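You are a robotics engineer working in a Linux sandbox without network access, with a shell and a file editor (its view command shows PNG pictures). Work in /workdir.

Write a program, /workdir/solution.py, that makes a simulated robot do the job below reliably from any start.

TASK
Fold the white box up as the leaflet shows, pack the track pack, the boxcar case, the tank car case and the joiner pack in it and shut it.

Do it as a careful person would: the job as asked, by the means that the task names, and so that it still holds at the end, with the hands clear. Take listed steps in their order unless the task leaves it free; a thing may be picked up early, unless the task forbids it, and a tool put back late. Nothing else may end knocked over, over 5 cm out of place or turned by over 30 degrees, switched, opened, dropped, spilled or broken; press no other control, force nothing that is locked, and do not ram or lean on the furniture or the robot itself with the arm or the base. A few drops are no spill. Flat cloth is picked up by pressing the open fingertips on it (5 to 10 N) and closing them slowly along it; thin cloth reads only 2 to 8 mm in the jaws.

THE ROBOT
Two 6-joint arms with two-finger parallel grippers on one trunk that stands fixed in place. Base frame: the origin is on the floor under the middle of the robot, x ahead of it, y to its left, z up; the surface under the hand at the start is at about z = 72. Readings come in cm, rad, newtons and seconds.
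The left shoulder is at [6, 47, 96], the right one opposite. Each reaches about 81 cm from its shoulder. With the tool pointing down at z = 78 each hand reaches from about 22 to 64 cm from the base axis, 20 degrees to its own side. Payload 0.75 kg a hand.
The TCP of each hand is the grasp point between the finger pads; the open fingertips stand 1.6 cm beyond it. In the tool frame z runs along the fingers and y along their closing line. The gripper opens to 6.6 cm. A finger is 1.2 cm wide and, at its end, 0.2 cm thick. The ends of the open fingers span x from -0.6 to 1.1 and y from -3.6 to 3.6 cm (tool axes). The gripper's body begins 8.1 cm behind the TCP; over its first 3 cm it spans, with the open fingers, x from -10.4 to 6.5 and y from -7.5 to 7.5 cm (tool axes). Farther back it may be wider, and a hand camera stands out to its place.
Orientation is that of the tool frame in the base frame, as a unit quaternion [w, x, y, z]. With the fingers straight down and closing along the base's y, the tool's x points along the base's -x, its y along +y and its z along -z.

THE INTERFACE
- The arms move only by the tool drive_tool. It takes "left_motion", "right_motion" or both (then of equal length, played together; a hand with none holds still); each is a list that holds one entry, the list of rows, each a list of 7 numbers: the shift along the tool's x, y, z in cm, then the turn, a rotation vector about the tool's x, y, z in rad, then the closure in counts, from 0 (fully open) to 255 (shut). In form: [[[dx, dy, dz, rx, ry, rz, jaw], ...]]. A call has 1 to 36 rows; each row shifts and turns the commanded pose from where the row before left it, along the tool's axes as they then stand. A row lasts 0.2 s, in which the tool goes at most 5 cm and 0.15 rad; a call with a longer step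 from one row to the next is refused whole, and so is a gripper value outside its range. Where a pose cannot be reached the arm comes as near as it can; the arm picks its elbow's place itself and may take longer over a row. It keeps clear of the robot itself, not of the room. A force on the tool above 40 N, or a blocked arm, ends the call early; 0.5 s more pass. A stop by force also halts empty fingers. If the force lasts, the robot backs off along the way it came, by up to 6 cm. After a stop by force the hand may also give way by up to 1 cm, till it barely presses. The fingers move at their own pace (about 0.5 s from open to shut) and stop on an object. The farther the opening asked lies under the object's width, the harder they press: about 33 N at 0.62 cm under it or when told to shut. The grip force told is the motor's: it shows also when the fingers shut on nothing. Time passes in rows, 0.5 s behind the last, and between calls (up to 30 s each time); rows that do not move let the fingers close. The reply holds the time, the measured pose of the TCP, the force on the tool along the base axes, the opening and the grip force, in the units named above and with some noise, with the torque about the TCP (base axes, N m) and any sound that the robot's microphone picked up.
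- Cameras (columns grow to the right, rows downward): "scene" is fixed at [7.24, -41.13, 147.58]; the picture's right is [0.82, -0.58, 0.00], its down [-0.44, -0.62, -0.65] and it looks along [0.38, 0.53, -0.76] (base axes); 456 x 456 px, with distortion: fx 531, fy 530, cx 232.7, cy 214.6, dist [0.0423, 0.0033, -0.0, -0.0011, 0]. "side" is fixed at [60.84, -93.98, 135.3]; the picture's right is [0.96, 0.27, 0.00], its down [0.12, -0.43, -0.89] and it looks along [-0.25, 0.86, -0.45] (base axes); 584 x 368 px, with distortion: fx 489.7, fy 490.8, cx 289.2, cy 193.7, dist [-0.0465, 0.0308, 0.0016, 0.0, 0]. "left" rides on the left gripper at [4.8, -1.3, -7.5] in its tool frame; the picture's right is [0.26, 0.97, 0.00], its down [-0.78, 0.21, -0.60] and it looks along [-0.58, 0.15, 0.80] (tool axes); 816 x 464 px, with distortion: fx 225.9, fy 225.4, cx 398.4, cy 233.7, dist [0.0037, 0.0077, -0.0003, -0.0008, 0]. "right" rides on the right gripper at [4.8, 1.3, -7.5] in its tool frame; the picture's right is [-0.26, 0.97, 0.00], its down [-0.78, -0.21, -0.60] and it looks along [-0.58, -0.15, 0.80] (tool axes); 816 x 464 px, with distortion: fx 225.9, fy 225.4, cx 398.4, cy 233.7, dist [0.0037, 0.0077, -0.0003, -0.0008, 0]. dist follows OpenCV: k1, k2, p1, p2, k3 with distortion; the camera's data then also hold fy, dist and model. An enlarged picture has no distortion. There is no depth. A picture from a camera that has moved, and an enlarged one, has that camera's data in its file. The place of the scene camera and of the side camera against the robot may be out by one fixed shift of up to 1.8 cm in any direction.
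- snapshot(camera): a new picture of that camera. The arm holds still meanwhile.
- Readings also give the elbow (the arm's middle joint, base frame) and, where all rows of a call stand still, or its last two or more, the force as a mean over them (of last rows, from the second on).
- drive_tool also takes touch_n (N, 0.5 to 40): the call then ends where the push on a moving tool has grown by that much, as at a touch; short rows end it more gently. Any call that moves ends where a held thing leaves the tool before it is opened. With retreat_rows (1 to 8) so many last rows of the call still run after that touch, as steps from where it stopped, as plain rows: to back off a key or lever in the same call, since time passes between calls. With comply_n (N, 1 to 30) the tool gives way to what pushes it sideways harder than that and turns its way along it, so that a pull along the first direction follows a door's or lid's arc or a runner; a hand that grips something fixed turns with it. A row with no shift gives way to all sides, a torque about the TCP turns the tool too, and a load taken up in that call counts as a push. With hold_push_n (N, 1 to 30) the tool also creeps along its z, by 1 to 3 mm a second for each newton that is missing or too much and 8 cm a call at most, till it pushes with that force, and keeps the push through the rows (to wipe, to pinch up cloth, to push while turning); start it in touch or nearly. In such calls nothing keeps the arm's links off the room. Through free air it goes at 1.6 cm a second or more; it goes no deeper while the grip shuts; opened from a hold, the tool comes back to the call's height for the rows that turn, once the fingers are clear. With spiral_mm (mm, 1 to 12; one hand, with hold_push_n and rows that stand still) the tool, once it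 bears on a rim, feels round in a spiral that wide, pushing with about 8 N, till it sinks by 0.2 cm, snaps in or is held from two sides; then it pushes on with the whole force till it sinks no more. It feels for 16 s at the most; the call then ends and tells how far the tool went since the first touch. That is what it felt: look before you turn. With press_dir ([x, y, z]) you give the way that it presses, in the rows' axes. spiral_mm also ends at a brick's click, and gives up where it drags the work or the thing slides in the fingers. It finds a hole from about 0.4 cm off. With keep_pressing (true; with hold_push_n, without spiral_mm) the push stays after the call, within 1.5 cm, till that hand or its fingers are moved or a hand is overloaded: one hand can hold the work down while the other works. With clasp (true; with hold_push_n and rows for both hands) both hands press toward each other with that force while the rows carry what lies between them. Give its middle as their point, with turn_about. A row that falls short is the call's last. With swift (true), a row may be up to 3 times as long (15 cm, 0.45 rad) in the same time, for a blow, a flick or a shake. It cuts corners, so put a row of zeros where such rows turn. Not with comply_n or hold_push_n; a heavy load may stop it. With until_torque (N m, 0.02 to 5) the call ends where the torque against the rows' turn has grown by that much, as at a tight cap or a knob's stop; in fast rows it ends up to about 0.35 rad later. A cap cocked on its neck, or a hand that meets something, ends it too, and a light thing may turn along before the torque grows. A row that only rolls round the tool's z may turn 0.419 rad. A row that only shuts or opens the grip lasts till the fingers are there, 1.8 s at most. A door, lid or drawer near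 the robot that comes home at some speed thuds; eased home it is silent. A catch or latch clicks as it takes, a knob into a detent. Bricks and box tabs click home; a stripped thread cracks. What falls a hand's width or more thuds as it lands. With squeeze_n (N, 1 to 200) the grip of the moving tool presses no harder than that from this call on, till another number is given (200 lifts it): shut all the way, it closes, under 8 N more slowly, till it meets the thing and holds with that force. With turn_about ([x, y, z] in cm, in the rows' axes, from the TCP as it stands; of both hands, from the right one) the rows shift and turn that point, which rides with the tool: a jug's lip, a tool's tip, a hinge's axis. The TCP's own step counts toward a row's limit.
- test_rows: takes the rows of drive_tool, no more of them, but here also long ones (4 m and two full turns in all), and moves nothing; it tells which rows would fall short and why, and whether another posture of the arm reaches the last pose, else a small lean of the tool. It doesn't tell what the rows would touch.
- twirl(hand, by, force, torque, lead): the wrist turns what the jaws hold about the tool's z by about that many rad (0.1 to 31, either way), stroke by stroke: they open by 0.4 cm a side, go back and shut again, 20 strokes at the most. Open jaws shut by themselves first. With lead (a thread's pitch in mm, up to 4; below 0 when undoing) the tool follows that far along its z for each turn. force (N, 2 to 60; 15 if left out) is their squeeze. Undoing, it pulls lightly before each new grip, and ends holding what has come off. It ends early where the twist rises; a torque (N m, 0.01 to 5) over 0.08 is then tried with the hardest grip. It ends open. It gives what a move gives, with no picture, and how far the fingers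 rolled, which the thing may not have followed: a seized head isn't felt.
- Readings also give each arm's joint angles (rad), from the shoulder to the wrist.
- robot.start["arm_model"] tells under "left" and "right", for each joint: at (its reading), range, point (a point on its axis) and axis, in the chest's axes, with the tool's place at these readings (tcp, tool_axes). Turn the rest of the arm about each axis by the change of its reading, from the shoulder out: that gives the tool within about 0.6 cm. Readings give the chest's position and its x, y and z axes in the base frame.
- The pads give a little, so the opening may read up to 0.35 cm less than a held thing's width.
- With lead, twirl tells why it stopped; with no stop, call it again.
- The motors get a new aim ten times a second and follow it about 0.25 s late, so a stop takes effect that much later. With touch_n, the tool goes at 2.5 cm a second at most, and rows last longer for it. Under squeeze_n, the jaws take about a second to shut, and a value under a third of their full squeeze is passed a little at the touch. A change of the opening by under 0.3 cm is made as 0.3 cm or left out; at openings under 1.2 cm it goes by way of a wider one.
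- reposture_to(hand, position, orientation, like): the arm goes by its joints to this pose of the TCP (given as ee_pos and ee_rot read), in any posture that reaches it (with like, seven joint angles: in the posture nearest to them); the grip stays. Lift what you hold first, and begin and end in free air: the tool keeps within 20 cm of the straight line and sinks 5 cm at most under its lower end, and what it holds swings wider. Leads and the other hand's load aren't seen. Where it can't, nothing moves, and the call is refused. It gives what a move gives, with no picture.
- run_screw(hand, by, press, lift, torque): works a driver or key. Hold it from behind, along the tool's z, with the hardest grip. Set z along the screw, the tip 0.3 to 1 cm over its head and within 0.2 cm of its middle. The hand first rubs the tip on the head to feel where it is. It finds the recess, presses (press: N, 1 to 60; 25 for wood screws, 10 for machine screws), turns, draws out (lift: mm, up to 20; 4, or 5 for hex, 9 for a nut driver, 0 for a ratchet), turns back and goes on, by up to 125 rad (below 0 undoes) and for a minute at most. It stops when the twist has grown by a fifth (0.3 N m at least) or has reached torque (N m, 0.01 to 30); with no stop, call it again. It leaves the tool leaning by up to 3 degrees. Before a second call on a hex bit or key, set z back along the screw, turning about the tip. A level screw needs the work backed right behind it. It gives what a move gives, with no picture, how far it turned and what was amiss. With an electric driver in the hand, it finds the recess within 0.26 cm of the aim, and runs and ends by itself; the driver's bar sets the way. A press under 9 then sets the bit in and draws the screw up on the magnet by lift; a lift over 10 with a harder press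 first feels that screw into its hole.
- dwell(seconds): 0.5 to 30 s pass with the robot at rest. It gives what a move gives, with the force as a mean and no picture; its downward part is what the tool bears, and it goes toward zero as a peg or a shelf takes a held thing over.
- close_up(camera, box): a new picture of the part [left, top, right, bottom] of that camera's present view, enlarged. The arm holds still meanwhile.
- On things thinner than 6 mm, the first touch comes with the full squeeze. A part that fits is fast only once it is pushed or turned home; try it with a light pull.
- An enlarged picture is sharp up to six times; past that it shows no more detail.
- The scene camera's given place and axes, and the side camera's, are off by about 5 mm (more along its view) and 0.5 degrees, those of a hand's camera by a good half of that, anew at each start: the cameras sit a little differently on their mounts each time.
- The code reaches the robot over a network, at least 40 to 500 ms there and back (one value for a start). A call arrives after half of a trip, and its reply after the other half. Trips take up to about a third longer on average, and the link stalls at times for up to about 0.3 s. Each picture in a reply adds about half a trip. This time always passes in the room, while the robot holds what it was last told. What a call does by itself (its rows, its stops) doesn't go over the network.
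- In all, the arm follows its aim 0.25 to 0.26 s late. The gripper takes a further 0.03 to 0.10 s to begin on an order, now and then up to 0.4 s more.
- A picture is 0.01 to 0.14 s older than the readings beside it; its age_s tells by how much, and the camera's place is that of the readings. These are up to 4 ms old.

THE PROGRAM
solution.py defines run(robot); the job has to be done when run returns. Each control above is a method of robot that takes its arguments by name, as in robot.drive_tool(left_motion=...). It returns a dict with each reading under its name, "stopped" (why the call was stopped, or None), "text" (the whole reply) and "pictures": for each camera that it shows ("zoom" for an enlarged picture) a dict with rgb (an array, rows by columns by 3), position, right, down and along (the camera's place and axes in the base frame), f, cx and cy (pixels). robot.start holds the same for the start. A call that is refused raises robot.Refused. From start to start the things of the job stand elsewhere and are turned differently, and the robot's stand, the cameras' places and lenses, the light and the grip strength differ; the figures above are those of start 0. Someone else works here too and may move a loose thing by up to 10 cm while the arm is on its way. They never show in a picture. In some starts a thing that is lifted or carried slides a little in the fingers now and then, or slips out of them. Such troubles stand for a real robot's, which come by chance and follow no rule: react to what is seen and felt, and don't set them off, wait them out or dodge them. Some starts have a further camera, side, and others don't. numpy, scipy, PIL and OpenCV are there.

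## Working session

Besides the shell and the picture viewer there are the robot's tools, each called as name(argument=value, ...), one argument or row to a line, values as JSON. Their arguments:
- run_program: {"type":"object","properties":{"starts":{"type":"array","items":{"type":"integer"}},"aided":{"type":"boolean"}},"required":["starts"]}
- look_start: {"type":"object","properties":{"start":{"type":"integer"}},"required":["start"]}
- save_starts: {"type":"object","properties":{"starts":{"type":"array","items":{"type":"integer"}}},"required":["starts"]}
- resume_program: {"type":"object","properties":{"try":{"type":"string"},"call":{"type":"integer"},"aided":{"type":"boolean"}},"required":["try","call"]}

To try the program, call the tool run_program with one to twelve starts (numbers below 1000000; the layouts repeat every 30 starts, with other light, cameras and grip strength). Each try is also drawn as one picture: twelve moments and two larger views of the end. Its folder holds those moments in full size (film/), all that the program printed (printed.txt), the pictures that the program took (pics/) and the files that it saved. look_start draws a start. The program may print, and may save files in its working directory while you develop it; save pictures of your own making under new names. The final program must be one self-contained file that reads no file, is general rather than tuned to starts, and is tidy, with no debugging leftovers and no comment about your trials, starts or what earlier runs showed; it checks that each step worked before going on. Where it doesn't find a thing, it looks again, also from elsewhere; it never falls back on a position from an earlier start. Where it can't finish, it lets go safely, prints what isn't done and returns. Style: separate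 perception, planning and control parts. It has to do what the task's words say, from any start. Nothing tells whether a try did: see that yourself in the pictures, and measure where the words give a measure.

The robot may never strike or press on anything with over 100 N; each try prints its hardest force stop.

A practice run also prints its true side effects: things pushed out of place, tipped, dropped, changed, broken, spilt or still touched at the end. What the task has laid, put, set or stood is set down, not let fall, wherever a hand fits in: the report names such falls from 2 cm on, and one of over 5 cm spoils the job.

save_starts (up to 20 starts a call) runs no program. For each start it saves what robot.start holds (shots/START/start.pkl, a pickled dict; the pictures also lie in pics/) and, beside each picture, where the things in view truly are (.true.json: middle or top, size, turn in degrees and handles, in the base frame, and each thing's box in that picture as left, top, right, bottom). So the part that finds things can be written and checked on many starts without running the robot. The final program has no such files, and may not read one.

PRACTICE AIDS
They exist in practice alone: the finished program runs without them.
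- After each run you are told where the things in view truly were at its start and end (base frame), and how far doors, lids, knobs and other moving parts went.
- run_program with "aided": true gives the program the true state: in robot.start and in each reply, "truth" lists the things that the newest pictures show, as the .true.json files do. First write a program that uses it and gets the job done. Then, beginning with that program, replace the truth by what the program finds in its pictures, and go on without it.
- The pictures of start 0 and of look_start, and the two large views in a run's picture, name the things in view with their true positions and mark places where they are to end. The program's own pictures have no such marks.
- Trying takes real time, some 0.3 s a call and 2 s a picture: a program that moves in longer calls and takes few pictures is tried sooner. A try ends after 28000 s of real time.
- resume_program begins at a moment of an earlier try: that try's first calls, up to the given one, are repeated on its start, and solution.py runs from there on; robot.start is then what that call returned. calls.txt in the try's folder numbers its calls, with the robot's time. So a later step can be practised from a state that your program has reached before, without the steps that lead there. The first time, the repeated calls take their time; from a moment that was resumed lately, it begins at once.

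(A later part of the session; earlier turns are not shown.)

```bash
        rise = [way.push(box, wall, 0) for wall in steps(50, 90, 5)] + [way.push(box, 90, lid) for lid in steps(0, 25, 5)]
        left.go(*rise, step=1.5)
        self.rig.wait(6)
        left.go(*rise[::-1], *[way.push(box, wall, 0) for wall in steps(55, 20, 5)], way.behind(box), step=1.5)
        self.let_go(right, 6)
        self.park(left)
        self.observe_lid(right)
        if self.box['back wall'] <= 25:
            raise Trouble('the back wall does not stay up')

    def observe_lid(self, arm):
        self.observe(arm, {'back wall': (0, 72), 'lid': (-6, 36)})

    def find_pack(self, name):
        """Looks for a pack where it was last seen, then all over the table. Notes its place and what it rests on."""
        for attempt in range(3):
            known = self.room.slabs.get(name) or self.room.slabs.get('board')
            centre = known[0][:2] if known and attempt < 2 else (np.array([42, 0]) + self.box.place[:2]) / 2
            arm, spread = self.left if centre[1] > 8 else self.right, (5, 14, 24)[attempt]
            points = grid(*(c + np.linspace(-spread, spread, 5) for c in centre), [2])
            self.park(self.other(arm))
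            views = self.looks(arm, self.lookouts[arm].over(points, self.box, self.samples[arm], self.other(arm).hand(), 2 + attempt))
            if self.spot_pack(name, views):
                return
        raise Trouble(f'the {name} is not to be seen')

    def spot_pack(self, name, views, near=None):
        place, clearness = PACKS[name].find(views, 0.3, near)
        inside = (np.abs(self.box.local(place * [1, 1, 0])) < 8.5).all()
        board = self.room.slabs.get('board')
        on_board = board and (np.abs(Box(*board[0]).local(place * [1, 1, 0])[:2]) < BOARD.size[:2] / 2).all()
        base = 2 * HALF_CARD if inside else BOARD.size[2] if on_board else 0.0
        place, clearness = PACKS[name].find(views, base, place)
        if clearness > 0.3:
            self.room.slabs[name] = place, base
        return clearness > 0.3

    def packed(self, name):
        if name not in self.room.slabs:
            return False
        place, base = self.room.slabs[name]
        corners = self.box.local(placed(PACKS[name].rim(base), place[None])[0])
        return (np.abs(corners[:, :2]) < [8.7, 8.0]).all()

    def takeable(self, name, mirror):
        """Of the ways to stow a pack that can take it from where it lies, the easiest one for each grasp."""
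        rated = sorted(((self.room.rate_take(way), k, way) for k, way in enumerate(self.ways.stows(name, mirror))))
        return list({(way.arm, way.lean, way.flip): way for rating, _, way in rated if rating > 0}.values())

    def stow(self, name):
        if not (ways := self.takeable(name, 1)):
            raise Trouble(f'no hand can reach the {name}')
        self.arrange(ways)
        way = max(ways, key=lambda way: min(self.room.rate_take(way), self.room.rate(way, self.box, self.box.place[None])[0]))
        arm, (place, base) = way.arm, self.room.slabs[name]
        self.park(self.other(arm))
        self.travel(arm, lifted(way.take(place, base), 6))
        if not self.spot_pack(name, [arm.look()], place) or np.linalg.norm(self.room.slabs[name][0][:2] - place[:2]) > 1.5:
            raise Trouble(f'the {name} is no longer where it was')
        take, put = way.take(*self.room.slabs[name]), way.put(self.box)
        arm.go(lifted(take, 2.5), STILL)
        arm.settle()
        arm.go(lifted(take, 0.3), STILL, step=1)
        arm.settle()
        arm.go(take, dict(w=0), STILL, STILL, squeeze_n=22)
        del take['w']
        for goals in [lifted(take, 1.5)], [lifted(take, way.CARRY), dict(q=arm.solve(lifted(put, way.CARRY)['p'], put['R']))], [lifted(put, 6)]:
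            if abs(arm.width - way.width + 0.15) > 0.5:
                raise Trouble(f'the {name} is not in the jaws')
            arm.go(*goals, STILL, step=2.5)
        arm.settle()
        arm.go(lifted(put, 0.6), STILL, step=1.2)
        arm.settle()
        arm.go(lifted(put, -0.1), STILL, step=0.4)
        self.room.slabs[name] = np.r_[put['p'][:2], self.box['yaw'] + way.spot[2]], 2 * HALF_CARD
        arm.go(dict(w=way.width + 0.8), STILL)
        arm.go(backed(put, 3), lifted(backed(put, 3), 6), step=2)
        self.observe(arm)
        if not self.spot_pack(name, self.views, self.room.slabs[name][0]):
            self.find_pack(name)
        if not self.packed(name):
            raise Trouble(f'the {name} is not in the box')
        del self.room.slabs[name]
        self.stowed.add(name)

    def pack(self):
        for name in PACKS:
            if name not in self.stowed:
                self.find_pack(name)
                self.stow(name)

    def lower_lid(self, way, box):
        left, right = self.arms
        self.travel(left, way.behind(box))
        left.go(way.push(box, min(20, box['back wall'] - 12), 0), *[way.push(box, wall, 0) for wall in steps(20, 90, 5)], STILL, step=1.5)
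        left.go(*[way.push(box, 90, lid) for lid in steps(0, 48, 4)], STILL, step=1.5)
        left.go(*[way.push(box, 90, lid) for lid in steps(48, 74, 4)], STILL, step=1)
        left.go(way.astride(box, -8, 0), STILL, step=0.8)
        left.go(way.astride(box, -8, 6.55), STILL, step=0.4)
        left.go(way.astride(box, -20, 6.55), way.astride(box, -30, 6.55), swing=0.05)
        left.go(way.hinge(box), STILL, STILL, step=0.4)
        left.settle()

    def tuck_in(self, way, box):
        left, right = self.arms
        right.go(dict(p=right.p + box.R @ [0, -6, 2]), dict(p=right.p + box.R @ [0, -7, 9]))
        touch = way.vee(box, 20, box['lid flap'])
        right.go(backed(touch, 4), backed(touch, 1.5), STILL, STILL)
        right.settle()
        right.go(touch, STILL, step=0.5)
        for gape, tuck in (20, 72), (20, 90), (19, 110), (15, 110), (11.5, 106):
            right.go(way.vee(box, gape, tuck), STILL, STILL, step=0.3)
            right.settle()
        right.go(way.press(box, 20, 4.6), way.press(box, 15, 6.5), STILL, step=0.5, swing=0.06)
        right.go(way.press(box, 15, 6.5, 2.2), dict(F=-5 * Z), STILL, STILL, step=0.4)
        self.rig.wait(10)
        left.go(dict(p=left.p - 5 * left.R[:, 2]), step=0.7)
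        right.go(dict(F=0 * Z), dict(p=right.p + 3 * Z), step=0.4)

    def shut(self):
        way, = self.arrange(self.ways.shuts())
        self.park(self.left)
        self.observe(self.right, {'back wall': (18, 96), 'lid': (-6, 60)}, {'lid flap': (20, 110)})
        self.approach(self.right, way.stop(self.box, -12.5, 7.5))
        box = self.box
        self.right.go(way.stop(box, -10.5, 4.5), STILL)
        self.right.settle()
        self.right.go(way.stop(box), step=0.7)
        self.right.settle()
        self.lower_lid(way, box)
        self.tuck_in(way, box)
        self.box = box.but({'back wall': 88, 'lid': 93, 'lid flap': 88, 'left lid wing': 90, 'right lid wing': 90})
        self.park(self.left)
        self.observe(self.right, {'back wall': (54, 96), 'lid': (12, 102)})
        if self.box['back wall'] + self.box['lid'] < 174:
            raise Trouble('the lid does not stay shut')

    def look_afresh(self):
        """After trouble: hands off, and nothing is taken for granted about the box's place."""
        self.withdraw()
        self.park(self.right)
        self.observe(self.left)

    def work(self):
        """Does the steps in their order, each till it has worked. Gives the names of those that are left undone."""
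        todo = {'raise the side walls': self.raise_sides, 'fold the ears in': self.fold_ears,
                'latch the front wall': self.fold_front, 'crease the wings and the tuck flap': self.crease_lid,
                'raise the back wall': self.raise_back, 'pack the box': self.pack, 'shut the lid': self.shut}
        self.stowed = set()
        for arm in self.arms:
            arm.anchor(arm.p + Z)
        for attempt in range(4):
            try:
                self.survey(attempt)
                break
            except Trouble as trouble:
                print('Surveying:', trouble)
        else:
            return list(todo)
        for name, step in list(todo.items()):
            for attempt in range(6):
                try:
                    if attempt:
                        self.look_afresh()
                    step()
                    del todo[name]
                    break
                except Trouble as trouble:
                    print(f'Trying to {name}: {trouble}')
            else:
                break
        return list(todo)


def run(robot):
    job = Job(robot)
    undone = job.work()
    job.withdraw()
    print('Not done: ' + ', '.join(undone) if undone else 'The box is folded, packed and shut.')


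E
python3 - <<'E'
s=open('/workdir/dev/f/c_planning.py').read()
s=s.replace('''    def best(self, ways''','''    def rate_take(self, way):
        """How well a way of stowing can take its pack from where it lies."""
        goal = way.take(*self.slabs[way.name])
        ease, _ = self.ease(way.arm, goal['p'] + np.outer([0, way.CARRY], Z), np.array([goal['R']] * 2), goal['w'], (way.name, 'board'))
        return ease.min() * (1 - way.cost / EASY) if ease.min() > 0 and way.cost < EASY else -1

    def best(self, ways''')
open('/workdir/dev/f/c_planning.py','w').write(s)
E
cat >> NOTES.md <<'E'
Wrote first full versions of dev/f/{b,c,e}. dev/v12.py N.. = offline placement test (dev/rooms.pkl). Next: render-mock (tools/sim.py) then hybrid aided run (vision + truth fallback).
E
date
```

```text
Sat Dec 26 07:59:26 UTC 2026
```

```bash
cd /workdir; ls; ls dev dev/f tools; wc -l dev/f/*.py
```

```text
dev
pics
runs
shots
solution.py
start0
tools
dev:
a1.py
a10.py
a11.py
a12.py
a13.py
a14.py
a15.py
a2.py
a3.py
a4.py
a5.py
a6.py
a7.py
a8.py
a9.py
box0.py
cal61.pkl
cal_0.pkl
cal_11.pkl
cal_14.pkl
cal_20.pkl
cal_24.pkl
cal_29.pkl
cal_6.pkl
cal_8.pkl
e1.py
e10.py
e11.py
e12.py
e13.py
e14.py
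e15.py
e16.py
e17.py
e18.py
e19.py
e2.py
e20.py
e21.py
e22.py
e23.py
e24.py
e25.py
e26.py
e27.py
e28.py
e29.py
e3.py
e30.py
e31.py
e32.py
e33.py
e34.py
e35.py
e36.py
e37.py
e38.py
e4.py
e5.py
e6.py
e7.py
e8.py
e9.py
err15.pkl
err6.pkl
f
fit0.py
hook.py
k3.py
kin0.py
lib0.py
lib1.py
lib2.py
m3.py
mk.sh
mk2.sh
model15.py
p3.py
p3_run060.py
rooms.pkl
s1.py
v1.py
v10.py
v11.py
v12.py
v2.py
v3.py
v4.py
v5.py
v6.py
v7.py
v8.py
v9.py

dev/f:
a_geometry.py
b_perception.py
c_planning.py
d_control.py
e_job.py

tools:
ang.py
catches.py
data.py
last.sh
mock.py
mont.py
rd.py
top.py
truth.py
  219 dev/f/a_geometry.py
  441 dev/f/b_perception.py
  516 dev/f/c_planning.py
  194 dev/f/d_control.py
  540 dev/f/e_job.py
 1910 total
```

```bash
cd /workdir; cat dev/f/a_geometry.py
```

```text
"""Folds the white mailer box, packs the four packs into it and shuts it.

Lengths are in cm, forces in N and the angles of creases in degrees. Points are given in the base frame, but with
z counted from the table top. A hand's pose is that of the point between its fingertips.

Parts: geometry (arms, box), perception (hand cameras), planning (poses, places), control (arms), the job's steps.
"""
import copy
import itertools
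import re

import cv2
import numpy as np
from scipy import ndimage, signal
from scipy.spatial.transform import Rotation

# ======================================================================================================================
# Geometry
# ======================================================================================================================

X, Y, Z = np.eye(3)
TABLE = 72.0 * Z
TIP = 1.6
OPEN = 6.59
DOWN = np.diag([-1.0, 1.0, -1.0])


class Trouble(Exception):
    """A move or a look did not go as planned."""


def sind(angle):
    return np.sin(np.radians(angle))


def cosd(angle):
    return np.cos(np.radians(angle))


def unit(v):
    return np.asarray(v, float) / np.linalg.norm(v)


def cross(a, b):
    return np.array([a[1] * b[2] - a[2] * b[1], a[2] * b[0] - a[0] * b[2], a[0] * b[1] - a[1] * b[0]], float)


def rotation(vector):
    return cv2.Rodrigues(np.asarray(vector, float))[0]


def turn(axis, angle):
    return rotation(np.radians(angle) * np.asarray(axis, float))


def rotvec(R):
    return Rotation.from_matrix(R).as_rotvec()


def heading(v):
    return np.degrees(np.arctan2(v[1], v[0]))


def tool(closing, along=-Z):
    """Orientation of a hand whose fingers point along `along` and close along `closing`."""
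    z = unit(along)
    y = unit(closing - z * (closing @ z))
    return np.stack([cross(y, z), y, z], 1)


def steps(start, end, size):
    """Values from just after `start` to `end`, at most `size` apart."""
    return np.linspace(start, end, max(1, int(np.ceil(abs(end - start) / size))) + 1)[1:]


def grid(*axes):
    return np.stack(np.meshgrid(*axes, indexing='ij'), -1).reshape(-1, len(axes))


class Kinematics:
    """One arm: waist, shoulder, elbow and a spherical wrist. Joint angles are always those that the arm reads."""

    JOINTS = [0, 1, 3, 4, 5, 6]

    def __init__(self, model, chest):
        at, points = np.array(model['at'])[self.JOINTS], np.array(model['point'])[self.JOINTS] + chest
        self.range = np.array(model['range'])[self.JOINTS]
        self.shoulder, self.lean, self.offsets = points[1], np.eye(3), np.zeros(6)
        self.sign = np.sign(model['axis'][0][2])
        self.upper, self.fore = np.linalg.norm(points[2] - points[1]), np.linalg.norm(points[4] - points[2])
        self.hand = np.linalg.norm(np.array(model['tcp']) + chest - points[4]) + TIP
        self.crook = np.arccos((points[2] - points[1])[2] / self.upper) - at[1]
        self.range[2, 0], self.range[4, 0] = self.crook + 0.15, 0.15

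    def skewed(self, offsets, shift, lean):
        """The same arm with its joints' zeros off, and its base shifted and leaning."""
        arm = copy.copy(self)
        arm.offsets, arm.shoulder, arm.lean = offsets, self.shoulder + shift, rotation([*lean, 0])
        return arm

    def chain(self, q):
        """The hand's pose, and a point on each joint's axis with that axis."""
        q, spin = q + self.offsets, Z * self.sign
        waist = self.lean @ rotation(spin * q[0])
        fore = waist @ rotation(Y * (q[1] + q[2]))
        rolled = fore @ rotation(spin * q[3])
        R = rolled @ rotation(Y * q[4]) @ rotation(spin * q[5])
        elbow = self.shoulder + self.upper * (waist @ rotation(Y * (q[1] + self.crook)))[:, 2]
        wrist = elbow + self.fore * fore[:, 2]
        points = np.array([self.shoulder, self.shoulder, elbow, wrist, wrist, wrist])
        axes = np.array([spin, waist[:, 1], waist[:, 1], fore @ spin, rolled[:, 1], R @ spin])
        return wrist + self.hand * R[:, 2], R, points, axes

    def forward(self, q):
        return self.chain(q)[:2]

    def inverse(self, p, R):
        """Joint angles with the elbow up, for one pose or a stack of them; nan where out of reach."""
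        d, R = (p - self.hand * R[..., 2] - self.shoulder) @ self.lean, self.lean.T @ R
        r = np.linalg.norm(d, axis=-1)
        azimuth, dip = np.arctan2(d[..., 1], d[..., 0]), np.arccos(d[..., 2] / r)
        with np.errstate(invalid='ignore'):
            up = dip - np.arccos((r * r + self.upper ** 2 - self.fore ** 2) / (2 * r * self.upper))
            fore = dip + np.arccos((r * r + self.fore ** 2 - self.upper ** 2) / (2 * r * self.fore))
        ca, sa, cf, sf = (a[..., None] for a in (np.cos(azimuth), np.sin(azimuth), np.cos(fore), np.sin(fore)))
        out = ca * R[..., 0, :] + sa * R[..., 1, :]
        wx, wy, wz = cf * out - sf * R[..., 2, :], ca * R[..., 1, :] - sa * R[..., 0, :], sf * out + cf * R[..., 2, :]
        return np.stack([self.sign * azimuth, up - self.crook, fore - up + self.crook,
                         self.sign * np.arctan2(wy[..., 2], wx[..., 2]), np.arccos(np.clip(wz[..., 2], -1, 1)),
                         self.sign * np.arctan2(wz[..., 1], -wz[..., 0])], -1) - self.offsets

    def margin(self, q):
        """How far the joints are from their limits, from the stretched elbow and from the straight wrist."""
        return np.nan_to_num(np.minimum(q - self.range[:, 0], self.range[:, 1] - q).min(-1), nan=-1.0)


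def mirror(outline):
    return [(-u, v) for u, v in outline]


def both(half):
    return half + mirror(half)[::-1]


# The blank: u runs across it, v toward the lid. Each panel: its parent, a point on its crease, the way from the
# crease out over the panel, and its outline.
SIDE = [(9.1, -8.22), (14.35, -8.22), (14.35, 8.22), (9.1, 8.22)]
FRONT_EAR = [(9.37, -8.22), (14.2, -8.22), (14.2, -12.3), (13.2, -14.3), (9.37, -14.3)]
BACK_EAR = [(9.37, 8.22), (14.2, 8.22), (14.2, 12.0), (13.2, 13.9), (9.37, 13.9)]
WING = [(8.8, 14.1), (9.8, 14.4), (10.7, 15.0), (12.0, 16.5), (13.45, 19.0), (13.45, 27.85), (8.8, 29.6)]
PANELS = {
    'floor': (None, (0, 0), (1, 0), both([(9.1, -8.45), (9.1, 8.45)])),
    'right side': ('floor', (9.1, 0), (1, 0), SIDE),
    'left side': ('floor', (-9.1, 0), (-1, 0), mirror(SIDE)),
    'right front ear': ('right side', (11.8, -8.22), (0, -1), FRONT_EAR),
    'left front ear': ('left side', (-11.8, -8.22), (0, -1), mirror(FRONT_EAR)),
    'right back ear': ('right side', (11.8, 8.22), (0, 1), BACK_EAR),
    'left back ear': ('left side', (-11.8, 8.22), (0, 1), mirror(BACK_EAR)),
    'front wall': ('floor', (0, -8.45), (0, -1), both([(9.22, -8.45), (9.22, -13.65)])),
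    'wall top': ('front wall', (0, -13.65), (0, -1), both([(8.93, -13.65), (8.93, -14.13)])),
    'inner wall': ('wall top', (0, -14.13), (0, -1),
                   both([(8.9, -14.13), (8.6, -19.28), (6.8, -19.28), (6.6, -19.47), (3.5, -19.47), (3.3, -19.28)])),
    'back wall': ('floor', (0, 8.45), (0, 1), both([(9.22, 8.45), (9.22, 13.69)])),
    'lid': ('back wall', (0, 13.69), (0, 1), both([(8.8, 13.69), (8.8, 30.0)])),
    'right lid wing': ('lid', (8.8, 23), (1, 0), WING),
    'left lid wing': ('lid', (-8.8, 23), (-1, 0), mirror(WING)),
    'lid flap': ('lid', (0, 30.0), (0, 1), both([(8.55, 30.0), (7.3, 34.6)])),
}
HALF_CARD = 0.08


class Box:
    """The box's place (x, y, yaw) and the angle of each crease, all reached by name."""

    def __init__(self, x=0.0, y=0.0, yaw=0.0, state=None):
        self.state = {**dict.fromkeys(PANELS, 0.0), **(state or {}), 'x': x, 'y': y, 'yaw': yaw}
        self.R, self.origin, self.frames = turn(Z, yaw), np.array([x, y, 0.0]), {}

    def __getitem__(self, name):
        return self.state[name]

    @property
    def place(self):
        return np.array([self['x'], self['y'], self['yaw']])

    def but(self, changes):
        state = {**self.state, **changes}
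        return Box(state['x'], state['y'], state['yaw'], state)

    def moved(self, place):
        return Box(*place, self.state)

    def at(self, u, v, z=0.0):
        return self.origin + self.R @ [u, v, z]

    def local(self, points):
        return (points - self.origin) @ self.R

    def frame(self, name):
        """Rotation and shift that take the flat blank's coordinates of a panel to where it is now."""
        if name not in self.frames:
            parent, pivot, out, _ = PANELS[name]
            if parent is None:
                self.frames[name] = self.R, self.at(0, 0, HALF_CARD)
            else:
                (R, t), crease = self.frame(parent), np.array([*pivot, 0.0])
                fold = turn([out[1], -out[0], 0], self[name])
                self.frames[name] = R @ fold, t + R @ (crease - fold @ crease)
        return self.frames[name]

    def on(self, name, u, v, off=0.0):
        """A point of a panel, `off` from its middle plane toward the inside of the box."""
        R, t = self.frame(name)
        return t + R @ [u, v, off]

    def corners(self):
        return np.array([self.on(name, *point) for name, panel in PANELS.items() for point in panel[3]])
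```

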